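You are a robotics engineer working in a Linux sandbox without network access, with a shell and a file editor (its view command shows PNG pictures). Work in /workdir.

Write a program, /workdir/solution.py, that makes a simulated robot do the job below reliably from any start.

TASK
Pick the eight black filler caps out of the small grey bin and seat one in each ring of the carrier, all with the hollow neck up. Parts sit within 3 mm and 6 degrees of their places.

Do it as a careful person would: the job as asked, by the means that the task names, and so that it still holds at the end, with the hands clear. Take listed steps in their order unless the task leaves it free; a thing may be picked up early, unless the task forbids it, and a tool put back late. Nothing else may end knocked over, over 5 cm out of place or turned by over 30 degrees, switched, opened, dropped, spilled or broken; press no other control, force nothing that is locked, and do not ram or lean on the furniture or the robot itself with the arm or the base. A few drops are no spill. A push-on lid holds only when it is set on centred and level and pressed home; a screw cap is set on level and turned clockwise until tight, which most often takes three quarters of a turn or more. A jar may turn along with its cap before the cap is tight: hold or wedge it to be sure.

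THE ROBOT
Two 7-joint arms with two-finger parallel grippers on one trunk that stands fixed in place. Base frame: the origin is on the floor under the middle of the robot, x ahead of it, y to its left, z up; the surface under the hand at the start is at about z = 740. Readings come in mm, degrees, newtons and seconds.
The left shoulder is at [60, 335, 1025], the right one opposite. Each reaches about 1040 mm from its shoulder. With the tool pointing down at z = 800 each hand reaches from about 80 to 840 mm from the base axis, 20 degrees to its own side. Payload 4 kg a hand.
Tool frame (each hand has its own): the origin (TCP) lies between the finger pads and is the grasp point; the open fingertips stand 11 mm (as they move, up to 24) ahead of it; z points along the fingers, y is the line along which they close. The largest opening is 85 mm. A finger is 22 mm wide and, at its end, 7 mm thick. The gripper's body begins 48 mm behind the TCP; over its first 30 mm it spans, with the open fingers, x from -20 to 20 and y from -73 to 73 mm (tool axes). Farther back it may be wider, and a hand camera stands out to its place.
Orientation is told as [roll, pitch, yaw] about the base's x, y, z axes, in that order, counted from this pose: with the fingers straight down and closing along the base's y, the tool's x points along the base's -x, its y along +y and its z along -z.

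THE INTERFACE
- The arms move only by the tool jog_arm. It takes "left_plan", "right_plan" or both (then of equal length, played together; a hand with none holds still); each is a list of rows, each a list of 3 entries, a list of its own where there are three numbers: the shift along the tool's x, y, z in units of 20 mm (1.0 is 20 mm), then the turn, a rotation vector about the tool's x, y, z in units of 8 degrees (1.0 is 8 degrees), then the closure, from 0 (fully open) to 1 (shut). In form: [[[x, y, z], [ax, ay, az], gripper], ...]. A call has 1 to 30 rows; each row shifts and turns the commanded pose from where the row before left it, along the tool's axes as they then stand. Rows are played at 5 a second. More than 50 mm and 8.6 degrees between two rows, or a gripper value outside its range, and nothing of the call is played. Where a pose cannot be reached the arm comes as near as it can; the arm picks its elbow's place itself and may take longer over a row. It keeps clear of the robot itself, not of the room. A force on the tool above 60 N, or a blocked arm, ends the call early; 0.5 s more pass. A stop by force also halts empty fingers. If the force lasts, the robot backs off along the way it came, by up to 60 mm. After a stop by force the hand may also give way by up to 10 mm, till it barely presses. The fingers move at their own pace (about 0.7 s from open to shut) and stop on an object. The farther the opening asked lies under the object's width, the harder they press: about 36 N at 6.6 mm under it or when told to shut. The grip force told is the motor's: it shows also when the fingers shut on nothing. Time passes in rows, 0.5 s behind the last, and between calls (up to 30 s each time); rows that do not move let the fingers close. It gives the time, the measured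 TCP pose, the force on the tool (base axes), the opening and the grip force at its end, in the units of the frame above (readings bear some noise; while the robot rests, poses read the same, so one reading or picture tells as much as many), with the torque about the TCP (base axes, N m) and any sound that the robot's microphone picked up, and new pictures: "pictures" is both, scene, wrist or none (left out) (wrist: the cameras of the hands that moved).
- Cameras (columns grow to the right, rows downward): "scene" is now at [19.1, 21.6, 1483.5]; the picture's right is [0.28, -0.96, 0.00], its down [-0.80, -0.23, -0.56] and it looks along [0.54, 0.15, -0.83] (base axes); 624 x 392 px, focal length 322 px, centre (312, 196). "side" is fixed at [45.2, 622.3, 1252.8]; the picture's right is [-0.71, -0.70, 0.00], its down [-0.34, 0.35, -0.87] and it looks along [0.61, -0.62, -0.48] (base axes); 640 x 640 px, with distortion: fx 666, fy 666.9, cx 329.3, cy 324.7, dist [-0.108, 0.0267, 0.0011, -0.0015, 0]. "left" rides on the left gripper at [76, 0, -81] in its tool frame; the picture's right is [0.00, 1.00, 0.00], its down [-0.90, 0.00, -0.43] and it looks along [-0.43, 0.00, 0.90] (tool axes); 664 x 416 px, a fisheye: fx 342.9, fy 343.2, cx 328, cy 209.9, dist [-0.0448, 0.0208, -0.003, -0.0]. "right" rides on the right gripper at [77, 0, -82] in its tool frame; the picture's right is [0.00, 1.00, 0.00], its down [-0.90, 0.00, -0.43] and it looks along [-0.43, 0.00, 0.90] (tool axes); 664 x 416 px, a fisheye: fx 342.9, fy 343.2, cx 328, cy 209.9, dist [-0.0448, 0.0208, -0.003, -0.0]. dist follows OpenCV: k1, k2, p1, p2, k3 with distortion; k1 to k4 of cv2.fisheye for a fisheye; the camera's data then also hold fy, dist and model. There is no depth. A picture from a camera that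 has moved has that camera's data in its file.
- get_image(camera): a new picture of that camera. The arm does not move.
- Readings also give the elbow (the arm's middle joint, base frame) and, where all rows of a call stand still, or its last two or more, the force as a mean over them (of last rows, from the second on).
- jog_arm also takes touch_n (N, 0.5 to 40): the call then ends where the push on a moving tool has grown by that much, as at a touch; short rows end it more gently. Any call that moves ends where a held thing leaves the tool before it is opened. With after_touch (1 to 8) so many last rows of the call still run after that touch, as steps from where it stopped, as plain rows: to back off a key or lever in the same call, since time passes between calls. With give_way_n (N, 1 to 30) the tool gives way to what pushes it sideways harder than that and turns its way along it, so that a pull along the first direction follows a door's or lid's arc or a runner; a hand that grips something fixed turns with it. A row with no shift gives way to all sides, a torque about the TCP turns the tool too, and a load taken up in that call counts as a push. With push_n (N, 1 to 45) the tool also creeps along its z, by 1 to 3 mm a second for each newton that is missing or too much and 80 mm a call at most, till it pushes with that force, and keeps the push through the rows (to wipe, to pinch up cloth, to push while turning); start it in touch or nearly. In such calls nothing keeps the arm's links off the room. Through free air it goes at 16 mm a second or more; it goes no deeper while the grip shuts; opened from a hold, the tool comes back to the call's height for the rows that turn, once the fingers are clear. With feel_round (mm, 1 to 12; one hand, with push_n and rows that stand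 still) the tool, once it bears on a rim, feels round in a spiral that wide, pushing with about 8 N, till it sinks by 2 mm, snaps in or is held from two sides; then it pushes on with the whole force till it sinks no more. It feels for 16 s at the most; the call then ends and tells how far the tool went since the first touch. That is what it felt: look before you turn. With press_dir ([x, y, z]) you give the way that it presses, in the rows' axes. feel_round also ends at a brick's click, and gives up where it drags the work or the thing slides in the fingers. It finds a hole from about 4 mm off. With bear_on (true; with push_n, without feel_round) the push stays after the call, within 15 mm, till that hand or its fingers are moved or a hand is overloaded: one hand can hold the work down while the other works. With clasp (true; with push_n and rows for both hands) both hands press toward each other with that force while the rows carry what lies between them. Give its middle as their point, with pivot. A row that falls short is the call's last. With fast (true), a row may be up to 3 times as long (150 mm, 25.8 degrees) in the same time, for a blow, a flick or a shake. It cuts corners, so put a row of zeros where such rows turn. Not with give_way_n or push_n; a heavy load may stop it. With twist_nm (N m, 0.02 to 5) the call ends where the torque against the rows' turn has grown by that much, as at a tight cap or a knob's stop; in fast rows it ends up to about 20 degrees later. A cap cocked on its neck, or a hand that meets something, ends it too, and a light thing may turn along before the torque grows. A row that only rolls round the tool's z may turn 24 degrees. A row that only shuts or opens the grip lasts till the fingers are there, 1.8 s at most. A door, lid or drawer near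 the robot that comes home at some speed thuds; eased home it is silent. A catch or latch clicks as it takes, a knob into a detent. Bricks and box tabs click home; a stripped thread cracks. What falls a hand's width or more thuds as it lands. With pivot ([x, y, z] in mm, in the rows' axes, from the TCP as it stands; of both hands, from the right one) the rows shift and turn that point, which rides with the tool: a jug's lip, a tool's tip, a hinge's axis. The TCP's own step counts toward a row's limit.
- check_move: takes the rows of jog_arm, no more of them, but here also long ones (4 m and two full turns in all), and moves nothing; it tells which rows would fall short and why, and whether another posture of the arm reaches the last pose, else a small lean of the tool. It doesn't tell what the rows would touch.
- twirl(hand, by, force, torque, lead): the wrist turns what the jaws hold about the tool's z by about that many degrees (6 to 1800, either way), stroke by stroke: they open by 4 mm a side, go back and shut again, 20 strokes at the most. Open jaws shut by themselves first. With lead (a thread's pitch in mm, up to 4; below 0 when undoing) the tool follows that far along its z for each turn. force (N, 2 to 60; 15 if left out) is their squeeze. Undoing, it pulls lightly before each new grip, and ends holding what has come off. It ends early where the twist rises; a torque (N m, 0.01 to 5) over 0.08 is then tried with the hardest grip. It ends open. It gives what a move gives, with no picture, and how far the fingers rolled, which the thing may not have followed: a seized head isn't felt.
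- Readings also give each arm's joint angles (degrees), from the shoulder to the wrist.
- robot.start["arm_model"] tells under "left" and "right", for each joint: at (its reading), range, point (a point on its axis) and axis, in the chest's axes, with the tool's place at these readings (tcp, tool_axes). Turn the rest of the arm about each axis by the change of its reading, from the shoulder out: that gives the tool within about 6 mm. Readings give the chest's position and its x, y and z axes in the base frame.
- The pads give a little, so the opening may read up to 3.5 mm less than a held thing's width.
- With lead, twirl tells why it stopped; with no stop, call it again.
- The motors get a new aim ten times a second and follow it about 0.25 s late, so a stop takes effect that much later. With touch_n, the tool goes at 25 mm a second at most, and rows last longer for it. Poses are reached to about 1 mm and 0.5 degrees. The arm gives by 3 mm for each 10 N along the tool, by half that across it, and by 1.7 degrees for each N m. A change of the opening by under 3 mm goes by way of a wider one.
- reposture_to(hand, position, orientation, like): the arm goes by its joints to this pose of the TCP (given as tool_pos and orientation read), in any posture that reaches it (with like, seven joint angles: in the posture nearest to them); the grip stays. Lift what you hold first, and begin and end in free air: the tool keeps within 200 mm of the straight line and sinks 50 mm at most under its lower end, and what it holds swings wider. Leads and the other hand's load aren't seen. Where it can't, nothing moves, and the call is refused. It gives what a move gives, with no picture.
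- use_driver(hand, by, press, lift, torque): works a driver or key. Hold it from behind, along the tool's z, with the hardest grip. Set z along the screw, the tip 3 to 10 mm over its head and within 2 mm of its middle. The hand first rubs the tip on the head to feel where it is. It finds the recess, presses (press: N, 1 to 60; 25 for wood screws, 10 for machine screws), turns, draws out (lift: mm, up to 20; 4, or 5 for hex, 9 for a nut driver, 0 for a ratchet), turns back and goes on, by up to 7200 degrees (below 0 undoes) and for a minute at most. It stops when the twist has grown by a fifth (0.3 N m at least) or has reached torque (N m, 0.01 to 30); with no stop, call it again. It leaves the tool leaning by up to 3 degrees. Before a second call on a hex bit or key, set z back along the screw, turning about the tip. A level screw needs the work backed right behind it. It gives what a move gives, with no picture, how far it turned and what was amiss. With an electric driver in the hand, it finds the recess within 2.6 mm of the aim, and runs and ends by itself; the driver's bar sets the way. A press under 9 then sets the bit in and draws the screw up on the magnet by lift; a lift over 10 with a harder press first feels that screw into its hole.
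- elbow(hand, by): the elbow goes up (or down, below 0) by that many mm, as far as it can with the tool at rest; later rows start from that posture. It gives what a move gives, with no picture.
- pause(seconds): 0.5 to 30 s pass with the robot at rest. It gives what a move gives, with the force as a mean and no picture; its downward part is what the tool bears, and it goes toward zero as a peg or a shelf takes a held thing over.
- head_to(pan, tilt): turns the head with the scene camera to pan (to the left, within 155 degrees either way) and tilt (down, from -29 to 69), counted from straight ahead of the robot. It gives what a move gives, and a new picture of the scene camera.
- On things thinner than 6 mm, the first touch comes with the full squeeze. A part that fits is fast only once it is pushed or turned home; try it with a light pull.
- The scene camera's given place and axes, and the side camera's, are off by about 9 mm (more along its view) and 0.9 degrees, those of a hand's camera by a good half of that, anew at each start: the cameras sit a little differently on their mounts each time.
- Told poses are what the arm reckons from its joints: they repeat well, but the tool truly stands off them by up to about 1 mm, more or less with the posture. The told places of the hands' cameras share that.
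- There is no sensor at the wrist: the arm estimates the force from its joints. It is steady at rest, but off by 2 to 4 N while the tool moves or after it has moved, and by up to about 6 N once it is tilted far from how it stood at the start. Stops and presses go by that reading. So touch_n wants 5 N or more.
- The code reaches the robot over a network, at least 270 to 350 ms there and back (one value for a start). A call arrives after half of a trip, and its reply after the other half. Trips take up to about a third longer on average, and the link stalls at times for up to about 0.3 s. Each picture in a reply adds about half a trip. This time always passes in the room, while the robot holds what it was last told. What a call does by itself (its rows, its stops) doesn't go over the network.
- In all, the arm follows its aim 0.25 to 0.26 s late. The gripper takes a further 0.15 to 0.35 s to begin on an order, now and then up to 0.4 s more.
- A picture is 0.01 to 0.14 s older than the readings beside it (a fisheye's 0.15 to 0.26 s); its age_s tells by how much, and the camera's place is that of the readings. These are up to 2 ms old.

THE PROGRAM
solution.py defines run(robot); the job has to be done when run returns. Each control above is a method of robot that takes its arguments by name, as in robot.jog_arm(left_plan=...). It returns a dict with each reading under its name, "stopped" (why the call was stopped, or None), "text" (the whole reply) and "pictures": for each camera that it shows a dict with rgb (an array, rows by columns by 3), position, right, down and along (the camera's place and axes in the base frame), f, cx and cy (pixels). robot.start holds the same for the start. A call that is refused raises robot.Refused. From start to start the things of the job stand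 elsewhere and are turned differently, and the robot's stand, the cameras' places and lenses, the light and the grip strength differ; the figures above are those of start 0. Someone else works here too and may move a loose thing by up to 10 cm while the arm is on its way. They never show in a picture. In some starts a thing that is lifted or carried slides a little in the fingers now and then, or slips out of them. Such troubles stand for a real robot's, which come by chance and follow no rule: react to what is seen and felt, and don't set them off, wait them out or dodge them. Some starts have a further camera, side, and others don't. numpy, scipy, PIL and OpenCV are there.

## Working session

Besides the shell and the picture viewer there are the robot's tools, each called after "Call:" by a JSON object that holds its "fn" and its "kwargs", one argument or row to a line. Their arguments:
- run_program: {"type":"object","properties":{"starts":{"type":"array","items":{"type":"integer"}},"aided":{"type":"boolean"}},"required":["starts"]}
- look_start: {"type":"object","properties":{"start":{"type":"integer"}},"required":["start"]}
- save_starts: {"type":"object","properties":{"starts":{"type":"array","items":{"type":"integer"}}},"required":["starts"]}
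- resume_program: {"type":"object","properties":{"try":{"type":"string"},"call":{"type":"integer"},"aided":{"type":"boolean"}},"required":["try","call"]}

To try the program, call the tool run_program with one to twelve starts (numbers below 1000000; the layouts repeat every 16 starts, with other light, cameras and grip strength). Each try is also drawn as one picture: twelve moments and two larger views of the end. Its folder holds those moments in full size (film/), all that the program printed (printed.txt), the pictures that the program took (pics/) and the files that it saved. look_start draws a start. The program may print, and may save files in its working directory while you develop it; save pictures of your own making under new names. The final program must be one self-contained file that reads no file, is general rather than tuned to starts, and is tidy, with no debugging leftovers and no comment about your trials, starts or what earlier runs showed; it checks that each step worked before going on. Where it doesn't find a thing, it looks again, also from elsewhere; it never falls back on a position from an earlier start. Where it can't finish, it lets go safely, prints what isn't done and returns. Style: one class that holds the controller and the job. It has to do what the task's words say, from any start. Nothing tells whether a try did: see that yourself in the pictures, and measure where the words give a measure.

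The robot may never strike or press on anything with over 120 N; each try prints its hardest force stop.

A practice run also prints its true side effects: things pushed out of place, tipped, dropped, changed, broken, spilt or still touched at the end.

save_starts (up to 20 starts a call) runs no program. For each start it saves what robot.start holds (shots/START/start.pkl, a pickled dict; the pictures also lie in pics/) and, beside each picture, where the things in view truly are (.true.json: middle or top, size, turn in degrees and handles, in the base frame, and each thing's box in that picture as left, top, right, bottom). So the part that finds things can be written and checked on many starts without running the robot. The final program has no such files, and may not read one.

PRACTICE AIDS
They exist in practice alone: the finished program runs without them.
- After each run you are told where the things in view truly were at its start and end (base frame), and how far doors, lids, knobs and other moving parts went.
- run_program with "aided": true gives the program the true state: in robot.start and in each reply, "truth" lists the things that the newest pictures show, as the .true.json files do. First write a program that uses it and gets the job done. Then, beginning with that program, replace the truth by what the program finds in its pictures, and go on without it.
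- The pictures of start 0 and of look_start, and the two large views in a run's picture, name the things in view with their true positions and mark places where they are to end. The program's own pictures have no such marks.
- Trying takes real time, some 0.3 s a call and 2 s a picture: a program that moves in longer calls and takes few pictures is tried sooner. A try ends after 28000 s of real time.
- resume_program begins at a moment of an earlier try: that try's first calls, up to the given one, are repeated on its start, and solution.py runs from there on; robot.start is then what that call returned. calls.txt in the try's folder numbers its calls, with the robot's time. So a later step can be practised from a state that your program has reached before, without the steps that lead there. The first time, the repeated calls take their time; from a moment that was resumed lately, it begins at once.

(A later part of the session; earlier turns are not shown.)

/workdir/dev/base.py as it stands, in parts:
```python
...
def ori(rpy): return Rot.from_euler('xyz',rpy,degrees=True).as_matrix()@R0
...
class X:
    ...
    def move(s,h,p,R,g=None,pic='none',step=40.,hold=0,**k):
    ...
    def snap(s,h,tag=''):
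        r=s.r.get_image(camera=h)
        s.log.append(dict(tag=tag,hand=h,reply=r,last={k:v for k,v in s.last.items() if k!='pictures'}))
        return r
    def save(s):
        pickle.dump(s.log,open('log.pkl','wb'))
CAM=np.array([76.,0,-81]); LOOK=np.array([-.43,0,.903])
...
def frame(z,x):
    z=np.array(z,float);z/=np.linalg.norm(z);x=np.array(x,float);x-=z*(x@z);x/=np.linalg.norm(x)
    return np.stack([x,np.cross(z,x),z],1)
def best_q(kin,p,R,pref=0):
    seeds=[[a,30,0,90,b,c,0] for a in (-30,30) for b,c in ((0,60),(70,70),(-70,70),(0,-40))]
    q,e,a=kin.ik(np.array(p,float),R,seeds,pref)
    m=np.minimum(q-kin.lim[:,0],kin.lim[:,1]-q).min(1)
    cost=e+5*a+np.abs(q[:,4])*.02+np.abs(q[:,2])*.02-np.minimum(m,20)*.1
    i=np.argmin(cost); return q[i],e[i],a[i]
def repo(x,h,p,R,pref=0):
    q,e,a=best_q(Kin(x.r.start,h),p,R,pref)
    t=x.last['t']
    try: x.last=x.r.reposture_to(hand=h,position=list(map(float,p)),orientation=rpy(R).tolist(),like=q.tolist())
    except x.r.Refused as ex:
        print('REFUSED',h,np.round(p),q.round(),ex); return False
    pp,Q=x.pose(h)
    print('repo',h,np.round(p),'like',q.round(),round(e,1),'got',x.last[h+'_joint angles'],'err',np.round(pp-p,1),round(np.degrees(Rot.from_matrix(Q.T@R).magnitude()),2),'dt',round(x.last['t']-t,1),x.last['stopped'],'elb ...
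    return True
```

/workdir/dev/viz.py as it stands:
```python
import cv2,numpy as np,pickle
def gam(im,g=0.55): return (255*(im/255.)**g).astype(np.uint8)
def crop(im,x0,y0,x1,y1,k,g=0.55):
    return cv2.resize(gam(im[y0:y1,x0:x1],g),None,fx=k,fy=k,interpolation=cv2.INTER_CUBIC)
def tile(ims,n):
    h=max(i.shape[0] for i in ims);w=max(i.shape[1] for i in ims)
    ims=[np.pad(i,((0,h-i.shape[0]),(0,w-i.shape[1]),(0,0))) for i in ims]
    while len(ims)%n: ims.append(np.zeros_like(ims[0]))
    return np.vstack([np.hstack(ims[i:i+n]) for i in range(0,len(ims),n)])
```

View /workdir/v/a.png

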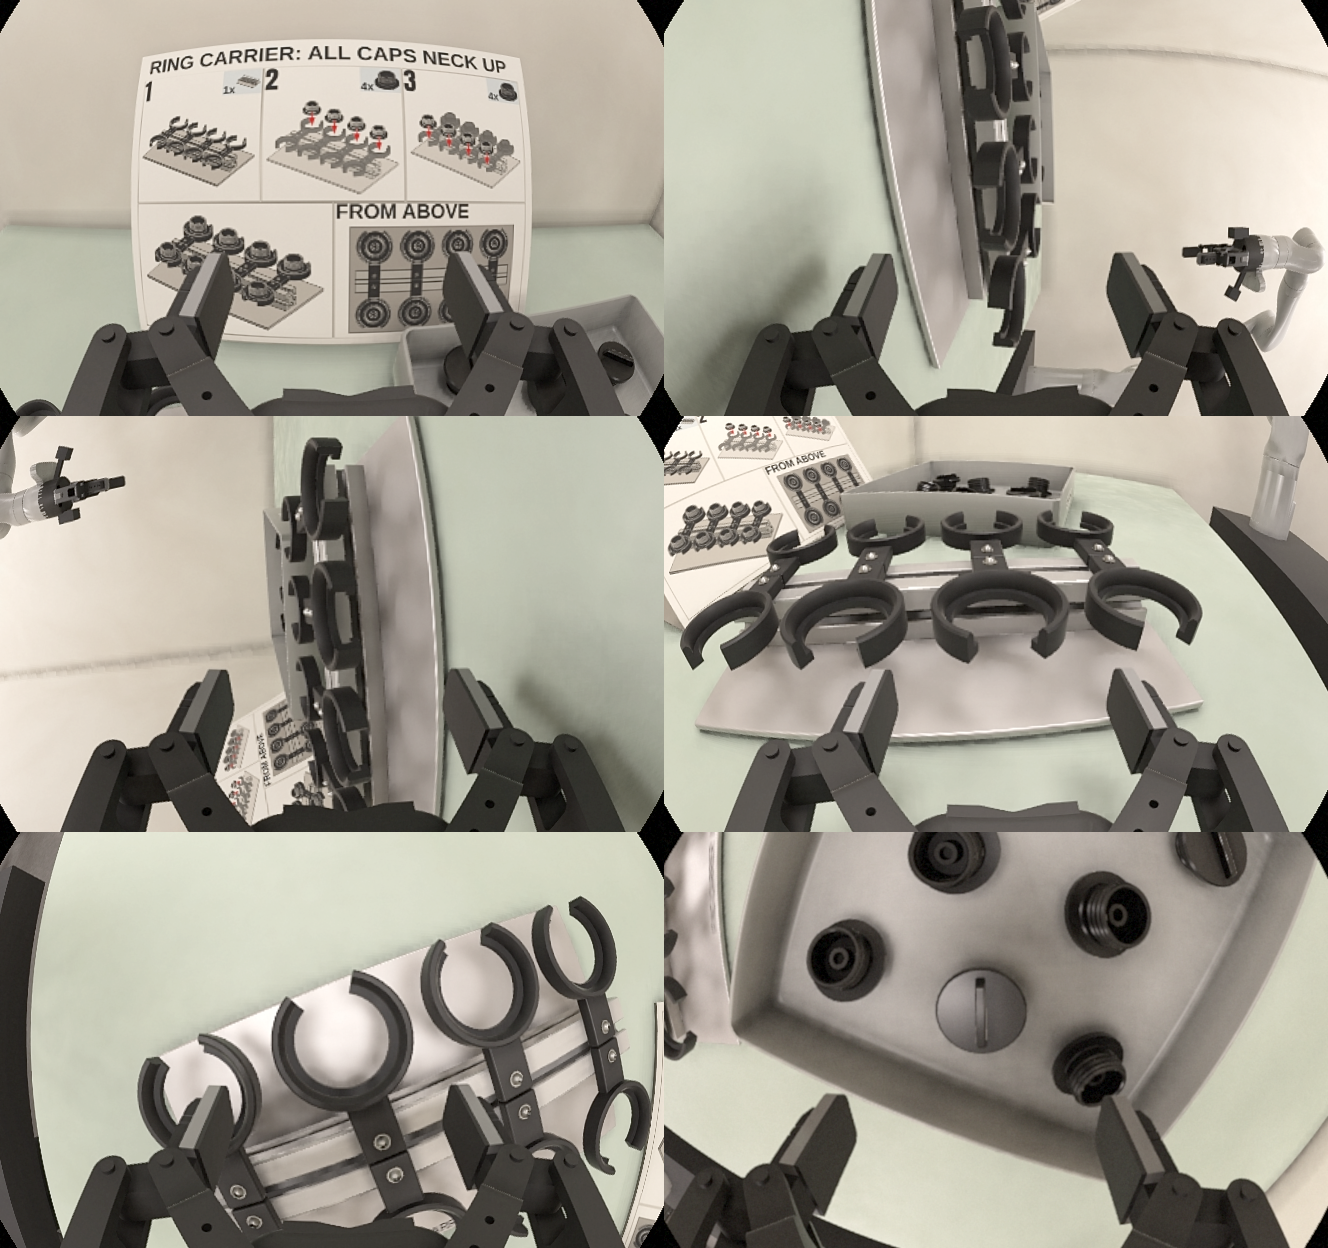

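View /workdir/v/b.png

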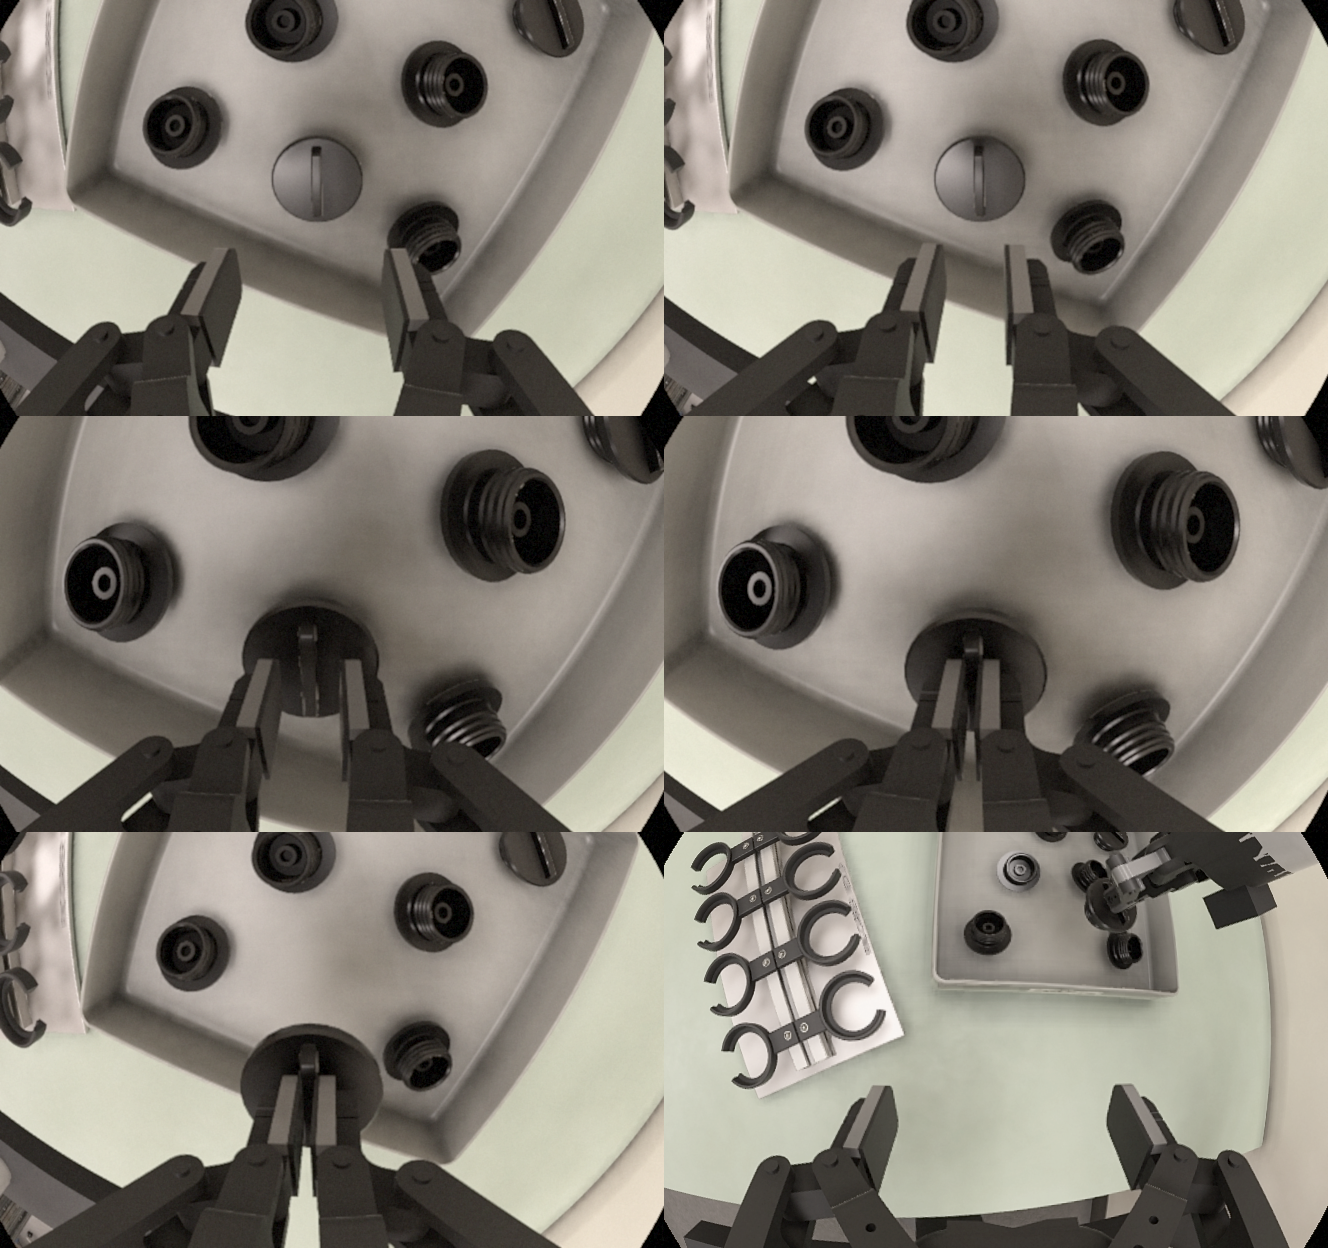

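```bash
cd /workdir; sed -n 48,58p runs/004_start0/calls.txt; python3 -c "
import pickle
s=pickle.load(open('shots/0/start.pkl','rb'))
print('START0=',repr({k:s[k] for k in ('arm_model','chest axes','chest position')}))" > dev/start0.py
sed -i 's/for b,c in ((0,60),(70,70),(-70,70),(0,-40))/for b,c in ((0,60),(70,70),(-70,70))/; s/Kin(x.r.start,h)/Kin(x.r.start if "arm_model" in x.r.start else START0,h)/' dev/base.py
cat >> dev/base.py <<'EOF'
def camview(target,look,xdir,dist):
    look=np.array(look,float);look/=np.linalg.norm(look)
    F=frame(look,xdir); R=F@Rot.from_euler('y',25.46,degrees=True).as_matrix()
    return np.array(target,float)-R@(CAM+LOOK*dist),R
EOF
cat dev/base.py dev/start0.py > solution.py; cat >> solution.py <<'EOF'
def run(robot):
    print(robot.start.keys())
    x=X(robot); x.g['right']=1.
    x.last=robot.pause(seconds=.5)
    T=[time.time()]
    def tick(s): T.append(time.time()); print('   real',s,round(T[-1]-T[-2],2),'sim',x.last['t'])
    def rest(h): x.last=robot.pause(seconds=.5); tick('pause')
    x.move('right',[480,-30,950],frame([0,1,0],[1,0,0])); tick('move'); rest('right')
    x.snap('right','held'); tick('pic'); print([t for t in x.log[-1]['reply']['truth'] if t['centre'][2]>900])
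    c=np.array([480,3,950.])
    for look,xd,d in (([0,0,-1],[0,1,0],150),([0,-.4,-1],[0,1,0],150),([0,-1,-.5],[0,0,1],170)):
        p,R=camview(c,look,xd,d)
        p=p-R[:,2]*15
        x.move('left',[470,150,1050],R); x.move('left',p,R); tick('move'); rest('left'); x.snap('left','capside'); tick('pic')
        if look[1]==0:
            x.move('right',[480,-30,950],frame([0,1,0],[0,0,-1])); rest('right'); x.snap('left','capside')
            x.move('right',[480,-30,950],frame([0,1,0],[1,0,0])); tick('2moves')
    robot.get_image(camera='scene'); tick('scene')
    x.last=robot.pause(seconds=10); tick('pause10')
    x.save()
EOF
```

```text
48 139.0 s pause
49 139.3 s get_image
50 141.0 s jog_arm
51 142.8 s pause
52 143.1 s get_image
53 145.6 s pause
54 145.9 s get_image
55 151.1 s jog_arm
56 152.9 s pause
57 153.3 s get_image
58 154.5 s jog_arm
```

Call:
{"fn": "resume_program", "kwargs": {
  "try": "004_start0",
  "call": 53,
  "aided": true
}}

```text
start 0: the program ran to its end; ended at 193 s after 22 calls; force stops 0; side effects: rc cap2 is still touched; picture: runs/005_start0/film.png
truly, at the start (base frame, mm): ring carrier middle [588.0, 221.0, 772.0], turned 22.0 degrees; black filler cap middle [588.0, -22.0, 762.0], turned -70.0 degrees; black filler cap middle [593.0, -114.0, 762.0], turned 25.0 degrees; black filler cap middle [584.0, -200.0, 762.0], turned 160.0 degrees; black filler cap middle [671.0, -59.0, 762.0], turned 70.0 degrees; black filler cap middle [679.0, -157.0, 762.0], turned -140.0 degrees; black filler cap middle [791.0, -27.0, 762.0], turned 174.0 degrees; black filler cap middle [756.0, -108.0, 762.0], turned 115.0 degrees; black filler cap middle [758.0, -198.0, 762.0], turned 50.0 degrees; small parts bin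 middle [672.0, -110.0, 770.0], turned -90.0 degrees
truly, at the end (base frame, mm): ring carrier middle [588.0, 221.0, 772.0], turned 22.0 degrees; black filler cap middle [588.0, -22.0, 762.0], turned -70.0 degrees; black filler cap middle [479.0, 5.0, 949.0], turned 0.0 degrees; black filler cap middle [584.0, -199.0, 762.0], turned 160.0 degrees; black filler cap middle [671.0, -59.0, 762.0], turned 70.0 degrees; black filler cap middle [679.0, -157.0, 762.0], turned -140.0 degrees; black filler cap middle [791.0, -27.0, 762.0], turned 174.0 degrees; black filler cap middle [756.0, -108.0, 762.0], turned 115.0 degrees; black filler cap middle [758.0, -198.0, 762.0], turned 50.0 degrees; small parts bin middle [672.0, -110.0, 770.0], turned -90.0 degrees
_moment', 'right_gripper_width', 'right_finger_force', 'right_joint angles', 'right_elbow', 'chest position', 'chest axes', 'head pan, tilt', 'truth', 'pictures', 'arm_model'])
right goal [480 -30 950] [ -90.    0. -180.] err [ 0.1  0.2 -0.3] 0.37 q [-31.9, 70.2, -47.1, 110.0, -67.6, 49.9, 69.4] F [0.9, 0.5, -0.6] w 5.3 33.5 None t 149.7
   real move 5.97 sim 149.7
   real pause 1.53 sim 151.1
   real pic 3.26 sim 151.1
[{'name': 'black filler cap', 'centre': [479.0, 6.0, 949.0], 'size': [54.0, 54.0, 35.0], 'yaw': 0.0, 'tilt': 90, 'foot_top_z': [922.0, 976.0]}]
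left goal [ 470  150 1050] [  0.   25.5 -90. ] err [-0.6 -0.3 -0.2] 0.19 q [47.5, 29.8, 17.6, 72.2, 13.0, 92.6, -122.2] F [1.4, -1.3, -0.1] w 85.1 0.0 None t 157.3
left goal [ 480.   -37.2 1007.8] [  0.   25.5 -90. ] err [-0.8 -0.6  0.1] 0.26 q [54.4, 53.9, 16.1, 34.1, 6.1, 110.8, -131.4] F [0.0, -1.5, 0.1] w 85.1 0.0 None t 159.2
   real move 10.44 sim 159.2
   real pause 2.27 sim 160.5
   real pic 2.28 sim 160.5
solution.py:107: UserWarning: Gimbal lock detected. Setting third angle to zero since it is not possible to uniquely determine all angles.
  x.move('right',[480,-30,950],frame([0,1,0],[0,0,-1])); rest('right'); x.snap('left','capside')
right goal [480 -30 950] [ 90. -90.   0.] err [-0.8  1.  -0.6] 0.32 q [-25.1, 64.7, -35.5, 110.0, -74.8, 61.1, -16.2] F [0.1, 0.9, 0.0] w 5.3 33.8 None t 164.5
   real pause 6.24 sim 165.8
right goal [480 -30 950] [ -90.    0. -180.] err [ 0.6 -0.8 -0.5] 0.25 q [-31.1, 69.2, -45.4, 109.5, -67.8, 51.9, 68.9] F [0.0, -0.8, -1.2] w 5.3 33.5 None t 169.6
   real 2moves 7.68 sim 169.6
left goal [ 470  150 1050] [  0.    3.7 -90. ] err [ 0.8  0.1 -0.6] 0.49 q [35.5, 20.5, 14.5, 81.0, -1.9, 80.3, -111.1] F [0.0, -1.9, -0.8] w 85.1 0.1 None t 171.5
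left goal [ 480.   -12.9 1018.6] [  0.    3.7 -90. ] err [ 0.5  0.  -1.1] 0.48 q [47.0, 35.7, 12.4, 62.0, -4.0, 85.5, -126.5] F [1.1, -0.9, 0.6] w 85.1 0.0 None t 173.4
   real move 6.0 sim 173.4
   real pause 1.59 sim 174.7
   real pic 1.92 sim 174.7
left goal [ 470  150 1050] [ 0.  88.9 90. ] err [  4.9 -90.8 -18.7] 100.96 q [10.5, 55.0, -9.9, 44.6, -31.2, 117.4, -175.6] F [0.5, -0.5, 1.9] w 85.1 0.1 None t 178.4
left goal [480.   90.5 948.8] [ 0.  88.9 90. ] err [ -6.1 -28.   72.5] 90.32 q [11.4, 54.9, 2.0, 51.0, -43.2, 117.4, -175.3] F [0.9, -0.6, 2.4] w 85.1 0.0 None t 179.8
   real move 6.45 sim 179.8
   real pause 2.21 sim 181.1
   real pic 2.26 sim 181.1
   real scene 1.3 sim 181.1
   real pause10 13.16 sim 192.9
```

```bash
cd /workdir; d=$(ls -d runs/* | tail -1); cut -c1-260 $d/printed.txt | head -82; python3 -c "
import sys; sys.path.insert(0,'dev')
from viz import *
L=pickle.load(open('$d/log.pkl','rb'))
ims=[l['reply']['pictures'][l['hand']]['rgb'][:,:,::-1] for l in L]
cv2.imwrite('v/a.png',tile([crop(i,220,110,440,330,2) for i in ims],3))
"
```

```text
dict_keys(['stopped', 'text', 't', 'left_tool_pos', 'left_orientation', 'left_force', 'left_mean force', 'left_moment', 'left_gripper_width', 'left_finger_force', 'left_joint angles', 'left_elbow', 'right_tool_pos', 'right_orientation', 'right_force', 'right_m
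right goal [480 -30 950] [ -90.    0. -180.] err [ 0.1  0.2 -0.3] 0.37 q [-31.9, 70.2, -47.1, 110.0, -67.6, 49.9, 69.4] F [0.9, 0.5, -0.6] w 5.3 33.5 None t 149.7
   real move 5.97 sim 149.7
   real pause 1.53 sim 151.1
   real pic 3.26 sim 151.1
[{'name': 'black filler cap', 'centre': [479.0, 6.0, 949.0], 'size': [54.0, 54.0, 35.0], 'yaw': 0.0, 'tilt': 90, 'foot_top_z': [922.0, 976.0]}]
left goal [ 470  150 1050] [  0.   25.5 -90. ] err [-0.6 -0.3 -0.2] 0.19 q [47.5, 29.8, 17.6, 72.2, 13.0, 92.6, -122.2] F [1.4, -1.3, -0.1] w 85.1 0.0 None t 157.3
left goal [ 480.   -37.2 1007.8] [  0.   25.5 -90. ] err [-0.8 -0.6  0.1] 0.26 q [54.4, 53.9, 16.1, 34.1, 6.1, 110.8, -131.4] F [0.0, -1.5, 0.1] w 85.1 0.0 None t 159.2
   real move 10.44 sim 159.2
   real pause 2.27 sim 160.5
   real pic 2.28 sim 160.5
solution.py:107: UserWarning: Gimbal lock detected. Setting third angle to zero since it is not possible to uniquely determine all angles.
  x.move('right',[480,-30,950],frame([0,1,0],[0,0,-1])); rest('right'); x.snap('left','capside')
right goal [480 -30 950] [ 90. -90.   0.] err [-0.8  1.  -0.6] 0.32 q [-25.1, 64.7, -35.5, 110.0, -74.8, 61.1, -16.2] F [0.1, 0.9, 0.0] w 5.3 33.8 None t 164.5
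   real pause 6.24 sim 165.8
right goal [480 -30 950] [ -90.    0. -180.] err [ 0.6 -0.8 -0.5] 0.25 q [-31.1, 69.2, -45.4, 109.5, -67.8, 51.9, 68.9] F [0.0, -0.8, -1.2] w 5.3 33.5 None t 169.6
   real 2moves 7.68 sim 169.6
left goal [ 470  150 1050] [  0.    3.7 -90. ] err [ 0.8  0.1 -0.6] 0.49 q [35.5, 20.5, 14.5, 81.0, -1.9, 80.3, -111.1] F [0.0, -1.9, -0.8] w 85.1 0.1 None t 171.5
left goal [ 480.   -12.9 1018.6] [  0.    3.7 -90. ] err [ 0.5  0.  -1.1] 0.48 q [47.0, 35.7, 12.4, 62.0, -4.0, 85.5, -126.5] F [1.1, -0.9, 0.6] w 85.1 0.0 None t 173.4
   real move 6.0 sim 173.4
   real pause 1.59 sim 174.7
   real pic 1.92 sim 174.7
left goal [ 470  150 1050] [ 0.  88.9 90. ] err [  4.9 -90.8 -18.7] 100.96 q [10.5, 55.0, -9.9, 44.6, -31.2, 117.4, -175.6] F [0.5, -0.5, 1.9] w 85.1 0.1 None t 178.4
left goal [480.   90.5 948.8] [ 0.  88.9 90. ] err [ -6.1 -28.   72.5] 90.32 q [11.4, 54.9, 2.0, 51.0, -43.2, 117.4, -175.3] F [0.9, -0.6, 2.4] w 85.1 0.0 None t 179.8
   real move 6.45 sim 179.8
   real pause 2.21 sim 181.1
   real pic 2.26 sim 181.1
   real scene 1.3 sim 181.1
   real pause10 13.16 sim 192.9
```

View /workdir/v/a.png

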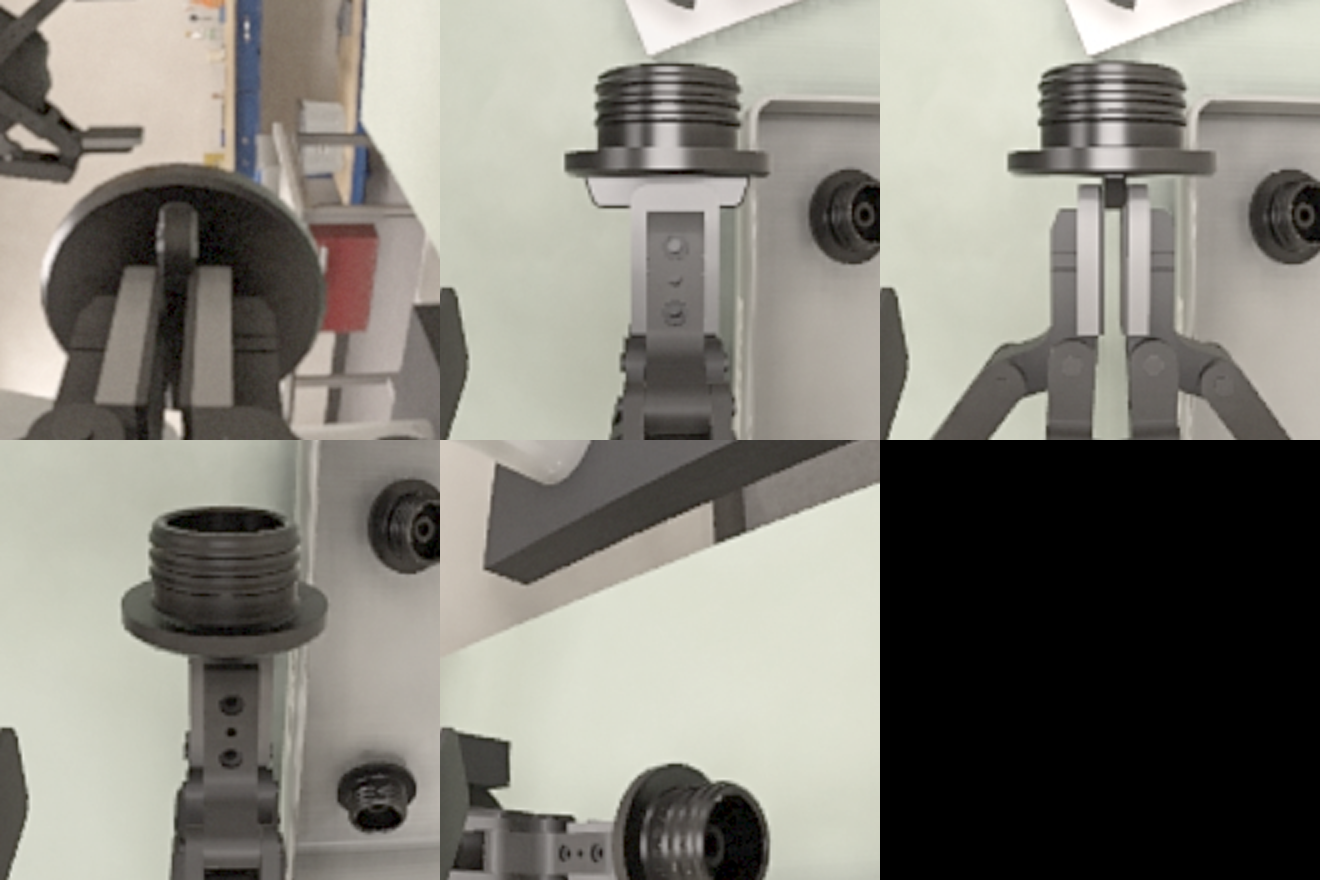

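```bash
cd /workdir; cat > dev/vis.py <<'EOF'
import numpy as np, cv2
from types import SimpleNamespace as NS
from scipy.spatial.transform import Rotation
def unit(v):
    v=np.asarray(v,float); return v/np.maximum(np.linalg.norm(v,axis=-1,keepdims=True),1e-9)
def rot(v): return Rotation.from_rotvec(np.radians(v)).as_matrix()
def make_view(pic,hand=None):
    axes=np.stack([pic['right'],pic['down'],pic['along']],1)
    axes=Rotation.from_matrix(axes).as_matrix()
    rgb=np.asarray(pic['rgb'],np.float32)
    return NS(hand=hand,rgb=rgb,grey=cv2.GaussianBlur(rgb.mean(2),(0,0),0.6),told=(np.array(pic['position'],float),axes),eye=np.array(pic['position'],float),axes=axes,
      f=np.array([pic['f'],pic.get('fy',pic['f'])]),c=np.array([pic['cx'],pic['cy']]),dist=pic.get('dist') if pic.get('model')=='fisheye' else None)
def project(v,P):
    q=(P-v.eye)@v.axes
    if v.dist is None: return q[...,:2]/np.maximum(q[...,2:],1e-3)*v.f+v.c
    r=np.maximum(np.hypot(q[...,0],q[...,1]),1e-9); t=np.minimum(np.arctan2(r,q[...,2]),1.7); s=t*t; k=v.dist
    return q[...,:2]*(t*(1+s*(k[0]+s*(k[1]+s*(k[2]+s*k[3]))))/r)[...,None]*v.f+v.c
def rays(v,uv):
    m=(np.asarray(uv,float)-v.c)/v.f
    if v.dist is None: return unit(np.concatenate([m,np.ones_like(m[...,:1])],-1))@v.axes.T
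    r=np.maximum(np.linalg.norm(m,axis=-1),1e-9); t=r.copy(); k=v.dist
    for _ in range(6):
        s=t*t; t=r/(1+s*(k[0]+s*(k[1]+s*(k[2]+s*k[3]))))
    return np.concatenate([m*(np.sin(t)/r)[...,None],np.cos(t)[...,None]],-1)@v.axes.T
def sample(img,uv):
    sh=uv.shape[:-1]; n=int(np.prod(sh)); pad=-n%256
    m=np.concatenate([uv.reshape(-1,2),np.zeros((pad,2))]).astype(np.float32).reshape(-1,256,2)
    o=cv2.remap(img,m,None,cv2.INTER_LINEAR,borderMode=cv2.BORDER_REPLICATE)
    return o.reshape((-1,)+img.shape[2:])[:n].reshape(sh+img.shape[2:])
def hits(shape,eye,P):
    d=unit(P-eye); d=np.where(np.abs(d)<1e-6,1e-6,d); out=np.zeros(len(d),bool)
    for x,y,z0,z1,ri,ro in shape.tubes:
        o=eye[:2]-(x,y); ta,tb=(z0-eye[2])/d[:,2],(z1-eye[2])/d[:,2]; ta,tb=np.minimum(ta,tb),np.maximum(ta,tb)
        a=d[:,0]**2+d[:,1]**2; b=d[:,:2]@o; c=o@o
        r2=lambda t:a*t*t+2*b*t+c
        out|=(tb>0)&(r2(np.clip(-b/a,ta,tb))<=ro*ro)&(np.maximum(r2(ta),r2(tb))>=ri*ri)
    for lo,hi in shape.boxes:
        a,b=(np.array(lo)-eye)/d,(np.array(hi)-eye)/d
        far=np.maximum(a,b).min(1); out|=(np.minimum(a,b).max(1)<=far)&(far>0)
    return out
def circle(x,y,z,r,a0=0,a1=360,n=48):
    a=np.radians(a0+(a1-a0)*(np.arange(n)+.5)/n); c,s=np.cos(a),np.sin(a)
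    return np.stack([x+r*c,y+r*s,z+0*a,-s,c,0*a],1)
def line(a,b,n):
    a,b=np.array(a,float),np.array(b,float); t=(np.arange(n)[:,None]+.5)/n
    return np.hstack([a+t*(b-a),np.tile(unit(b-a),(n,1))])
def edges_of(shape,eye):
    E=[shape.edges]
    for z0,z1,r,n in shape.sides:
        D=np.hypot(*eye[:2]); b=np.arctan2(eye[1],eye[0]); h=np.arccos(min(1,r/max(D,1e-6)))
        for s in (-1,1):
            x,y=r*np.cos(b+s*h),r*np.sin(b+s*h); E.append(line([x,y,z0],[x,y,z1],n))
    return np.vstack(E)
def outline(shape,eye,eps=0.3):
    E=edges_of(shape,eye); P=E[:,:3]; n=unit(np.cross(E[:,3:],P-eye))
    a,b=hits(shape,eye,P+eps*n),hits(shape,eye,P-eps*n)
    k=np.nonzero(a!=b)[0]
    return k,P[k],n[k]*np.where(a[k],-1,1)[:,None]
def find_edges(v,P,n,reach):
    uv=project(v,P); dn=project(v,P+n*.5)-uv; dt=unit(project(v,P+.5*unit(np.cross(n,P-v.eye)))-uv)
    m=np.stack([-dt[:,1],dt[:,0]],1); s=(m*dn).sum(1)*2; m*=np.sign(s)[:,None]; s=np.abs(s)
    t=np.arange(-reach-1,reach+1.01,.5)
    g=uv[:,None]+m[:,None]*t[None,:,None]
    prof=(sample(v.grey,g+dt[:,None])+sample(v.grey,g)+sample(v.grey,g-dt[:,None]))/3
    gr=prof[:,2:]-prof[:,:-2]; t=t[1:-1]
    i=np.argmax((gr*np.exp(-.5*(t/reach)**2))[:,1:-1],1)+1; r=np.arange(len(i))
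    a,b,c=gr[r,i-1],gr[r,i],gr[r,i+1]
    off=t[i]+.25*np.clip((a-c)/np.minimum(a-2*b+c,-1e-6),-2,2)
    h,w=v.grey.shape; ok=(uv[:,0]>4)&(uv[:,0]<w-5)&(uv[:,1]>4)&(uv[:,1]<h-5)
    return uv,m,s,off,b*ok
def gripper(w,grow=0.):
    tip=11+(np.sqrt(57.1**2-(37.6-(85-w)/2)**2)-43)*13/14.1; B=[]
    for x,u0,u1,v0,v1 in ((11,0,7,0,38),(7.5,7,13.5,6,42),(14,0,33,41,58)):
        B+=[((-x,w/2+u0,tip-v1),(x,w/2+u1,tip-v0)),((-x,-w/2-u1,tip-v1),(x,-w/2-u0,tip-v0))]
    B.append(((-20,-73,-90),(20,73,tip-56)))
    return NS(tubes=[],boxes=[(np.array(a)-grow,np.array(b)+grow) for a,b in B])
EOF
cat > dev/fit1.py <<'EOF'
import sys; sys.path.insert(0,'dev')
from vis import *; from viz import *; from base import ori
from scipy.optimize import least_squares
np.set_printoptions(suppress=True,linewidth=200,precision=2)
def load(run):
    V=[]
    for l in pickle.load(open(f'runs/{run}/log.pkl','rb')):
        h=l['hand']; v=make_view(l['reply']['pictures'][h],h); v.tp=np.array(l['last'][h+'_tool_pos']); v.tR=ori(l['last'][h+'_orientation']); v.w=l['last'][h+'_gripper_width']; v.tag=l['tag']; v.truth=l['reply'].get('truth'); V.append(v)
    return V
def setfix(v,c):
    v.eye=v.told[0]+v.told[1]@c[:3]; v.axes=v.told[1]@rot(c[3:6])
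def general(x0,sig,terms,V,camof,reaches=(12,8,5,3,2,2),verbose=True):
    """terms(x)-> list of (view, shape, t, R)"""
    x=np.array(x0,float)
    for reach in reaches:
        M=[]
        for v,sh,t,R in terms(x):
            c=camof(x,v); setfix(v,c)
            k,P,n=outline(sh,(v.eye-t)@R); P=P@R.T+t; n=n@R.T
            if getattr(sh,'own',False): free=np.ones(len(P),bool)
            else: free=~hits(gripper(v.w,3),(v.eye-v.tp)@v.tR,(P-v.tp)@v.tR)
            uv,m,s,off,st=find_edges(v,P,n,reach); ok=free&(st>4)
            M.append((k[ok],m[ok],(uv+m*off[:,None])[ok]))
        def res(x):
            r=[]
            for (v,sh,t,R),(k,m,q) in zip(terms(x),M):
                c=camof(x,v); setfix(v,c)
                P=edges_of(sh,(v.eye-t)@R)[k,:3]@R.T+t
                r.append(((project(v,P)-q)*m).sum(1)+c[6])
            return np.concatenate(r+[(x-x0)/sig*.3])
        s=least_squares(res,x,loss='cauchy',f_scale=max(.4,reach/6),max_nfev=8); x=s.x
        if verbose: print(reach,len(s.fun),np.median(np.abs(s.fun)).round(3))
    return x,M
def draw(v,sh,t,R,k=2,im=None):
    if im is None: im=cv2.resize(gam(v.rgb[:,:,::-1].astype(np.uint8)),None,fx=k,fy=k,interpolation=cv2.INTER_CUBIC)
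    _,P,n=outline(sh,(v.eye-t)@R)
    for u in project(v,P@R.T+t): cv2.circle(im,tuple(np.round((u+.5)*k-.5).astype(int)),1,(0,0,255),-1)
    return im
def carrier(g):
    pitch,half,ro,rw,ri,z0,zl,z1,ro2=g
    T=[];E=[];B=[]
    for i in range(4):
        x=(i-1.5)*pitch; B.append(((x-10,-half+ro-2,46),(x+10,half-ro+2,56)))
        for s in (-1,1):
            y=s*half; T+=[(x,y,z0,zl,ri,ro2),(x,y,zl,z1,rw,ro)]
            for z,r in ((z0,ro2),(z0,ri),(zl,ri),(z1,rw),(z1,ro)): E.append(circle(x,y,z,r,s*90+48,s*90+312,36))
    return NS(tubes=T,boxes=B,edges=np.vstack(E),sides=[])
if __name__=='__main__':
    V=[v for v in load('002_start0')+load('004_start0') if v.tag in('carrier','ring')]
    V=V[:6]+V[8:]
    x0=np.r_[588,221,740,22,np.zeros(7),80,68,33,29,24,50,54,64,33]
    sig=np.r_[2,2,.3,1,3,3,3,.5,.5,.5,1,np.ones(9)*3]
    terms=lambda x:[(v,sh,x[:3],rot([0,0,x[3]])) for sh in [carrier(x[11:])] for v in V]
    x,M=general(x0,sig,terms,V,lambda x,v:x[4:11])
    print(x[:4],x[4:11],x[11:])
    pickle.dump(x,open('dev/x_car.pkl','wb'))
    T=terms(x); cv2.imwrite('v/a.png',tile([draw(*T[i])[:700] for i in (6,7)],1))
EOF
time python3 dev/fit1.py
```

```text
12 3568 1.213
8 3822 0.172
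5 3802 0.14
3 3822 0.147
2 3818 0.148
2 3814 0.148
[587.45 221.83 739.97  21.89] [ -4.94   3.08 -13.44  -1.12   0.34   0.1   -0.14] [79.93 63.96 33.41 29.26 23.72 48.31 53.37 62.52 33.37]
real	0m2.286s
user	0m3.096s
sys	0m0.314s
```

View /workdir/v/a.png

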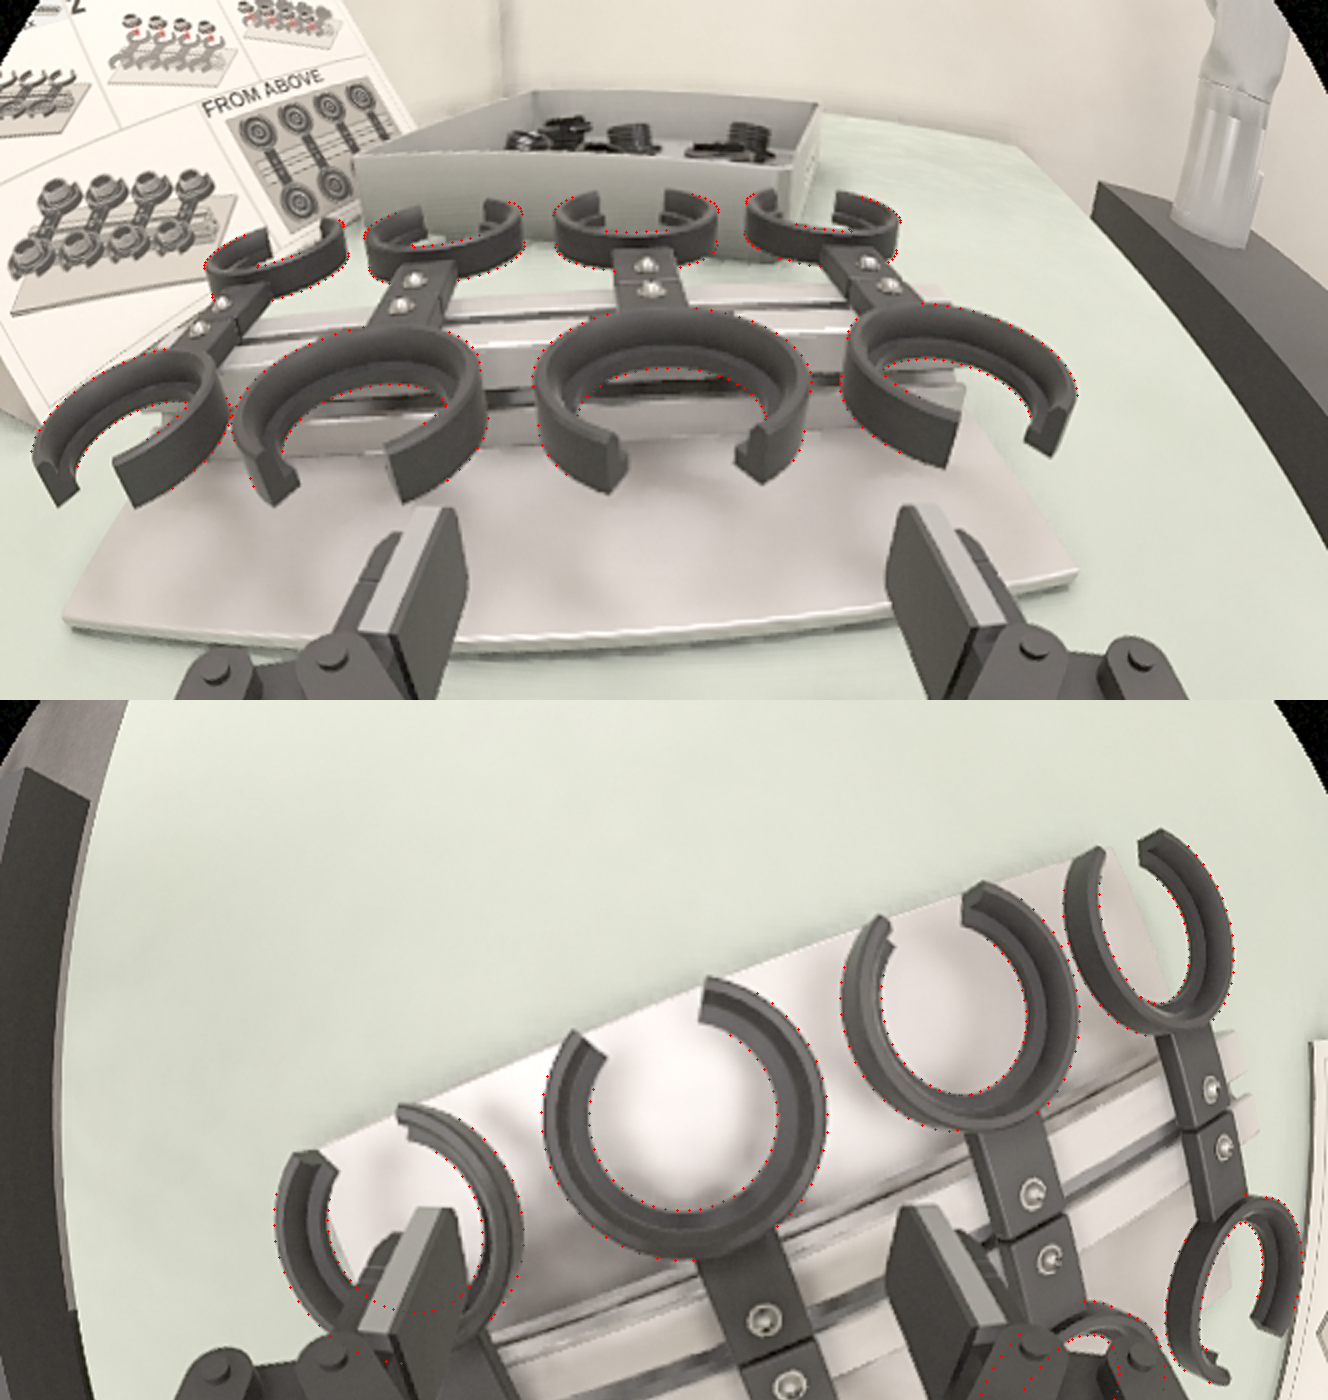

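```bash
cd /workdir; cat > dev/fit2.py <<'EOF'
from fit1 import *
xc=pickle.load(open('dev/x_car.pkl','rb')); cl=xc[4:11]
V4=load('004_start0'); V5=load('005_start0'); V2=load('002_start0')
for v in V4+V5: print(v.hand,v.tag,(v.tR.T@(v.told[0]-v.tp)),(v.tR.T@v.told[1][:,2]).round(4)*100,v.w)
def cap(g):
    rf,za,zb,rc,zt,rn,ze,re=g
    T=[(0,0,za,zb,0,rf),(0,0,zb,zt,0,rc),(0,0,zt,ze,0,rn),(0,0,ze,17.5,0,re)]
    E=[circle(0,0,z,r,n=64) for z,r in ((za,rf),(zb,rf),(ze,rn),(17.5,re))]
    return NS(tubes=T,boxes=[((-20,-3,-17.5),(20,3,za))],edges=np.vstack(E),sides=[(za+1,zb-1,rf,2),(zb+1,zt-1,rc,4),(zt+1,ze,rn,8)])
def pads(g,w):
    x0,x1,dy0,dy1,dt,yo=g
    tip=11+(np.sqrt(57.1**2-(37.6-(85-w)/2)**2)-43)*13/14.1+dt
    B=[];E=[]
    for s in(-1,1):
        a,b=yo+s*(w/2+dy0),yo+s*(w/2+dy1); B.append(((x0,min(a,b),tip-38),(x1,max(a,b),tip)))
        E+=[line([x0+4,a,tip],[x1-4,a,tip],10),line([x0,a,tip-5],[x0,a,tip-30],14),line([x1,b,tip-2.5],[x1,b,tip-7],4),line([x1,a+s*1.5,tip],[x1,b-s*1.5,tip],4)]
    return NS(tubes=[],boxes=B,edges=np.vstack(E),sides=[],own=True)
if __name__=='__main__':
    VV=[v for v in V4+V5 if v.hand=='left' and v.tag in('capside','leaflet','ring')]
    VV=[VV[i] for i in (0,1,2,3,6,9,10,11)]
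    terms=lambda x:[(v,pads(x,v.w),v.tp,v.tR) for v in VV]
    x,M=general(np.array([-11,11,0,7,0,0.]),np.ones(6)*2,terms,VV,lambda x,v:cl,reaches=(6,3,2,2))
    print('pads',x)
    ims=[draw(*terms(x)[4],k=4)[950:1500,600:2100]]
    VV=[V5[1],V5[3],V5[4],V5[2]]
    from base import frame
    def terms2(x):
        sh=cap(x[10:]); return [(v,sh,x[o:o+3],rot([x[o+3],0,x[o+4]])@frame([0,1,0],[1,0,0] if o==0 else [0,0,1])) for v,o in zip(VV,(0,0,0,5))]
    x0=np.r_[479,6,949,0,0,480,6,949,0,0,27,-9.5,-3.5,18.2,3,19,16,18]
    x,M=general(x0,np.r_[np.ones(10)*2,np.ones(8)*1.5],terms2,VV,lambda x,v:cl,reaches=(8,5,3,2,2))
    print(x[:10],'cap',x[10:])
    ims.append(np.hstack([draw(*terms2(x)[i],k=5)[600:1150,1400:2000] for i in (0,1)]))
    cv2.imwrite('v/a.png',tile(ims,1))
EOF
time python3 dev/fit2.py
```

```text
left leaflet [ 75.69  -0.55 -81.4 ] [-43.     0.02  90.28] 85.1
left ring [ 76.27  -0.8  -81.42] [-43.08   0.08  90.25] 85.1
left ring [ 77.05   0.58 -81.38] [-43.1   -0.    90.24] 85.1
left ring [ 75.78   0.26 -81.67] [-43.04  -0.07  90.26] 85.1
left ring [ 77.07  -0.55 -79.39] [-43.02  -0.09  90.27] 85.1
right above [ 76.76   0.62 -81.7 ] [-43.     0.09  90.28] 85.1
right grip [ 76.69   0.75 -81.7 ] [-43.06   0.07  90.25] 68.3
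right grip [ 76.61   0.71 -81.77] [-43.09   0.1   90.24] 51.2
right grip [ 76.63   0.71 -81.87] [-43.09   0.1   90.24] 34.4
right grip [ 76.74   0.88 -81.9 ] [-43.04   0.11  90.26] 21.3
right pre [ 76.83   0.78 -81.47] [-43.08   0.04  90.24] 21.3
right held [ 76.92   0.97 -81.64] [-43.02  -0.03  90.27] 5.3
right held [ 76.55   0.97 -82.07] [-43.08   0.05  90.24] 5.3
right held [ 76.55   0.97 -82.07] [-43.09   0.05  90.24] 5.3
left capside [ 76.45  -0.7  -79.94] [-43.11  -0.02  90.23] 85.1
left capside [ 75.78  -1.34 -80.35] [-43.04   0.07  90.27] 85.1
left capside [ 77.59  -0.78 -80.74] [-43.06   0.    90.25] 85.1
left capside [ 76.02   0.75 -81.51] [-42.99  -0.03  90.29] 85.1
right held [ 77.19  -0.23 -82.33] [-43.04   0.06  90.26] 5.3
left capside [ 76.75  -0.6  -79.84] [-43.    -0.    90.28] 85.1
left capside [ 76.75  -0.6  -79.84] [-42.99  -0.01  90.29] 85.1
left capside [ 77.55  -0.55 -80.41] [-43.08  -0.01  90.24] 85.1
left capside [ 77.03   1.13 -80.27] [-43.06  -0.04  90.25] 85.1
6 508 0.78
3 499 0.205
2 498 0.202
2 497 0.228
pads [-1085.93  -842.16   511.15   615.93  1257.95    61.51]
8 439 0.514
5 430 0.33
3 421 0.302
2 421 0.278
2 421 0.28
[478.03   6.26 948.94  -1.58  -0.02 478.88   6.7  950.78  -0.42  -0.03] cap [26.69 -8.56 -3.32 18.33  2.99 18.5  16.03 17.53]
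real	0m1.920s
user	0m1.823s
sys	0m0.315s
```

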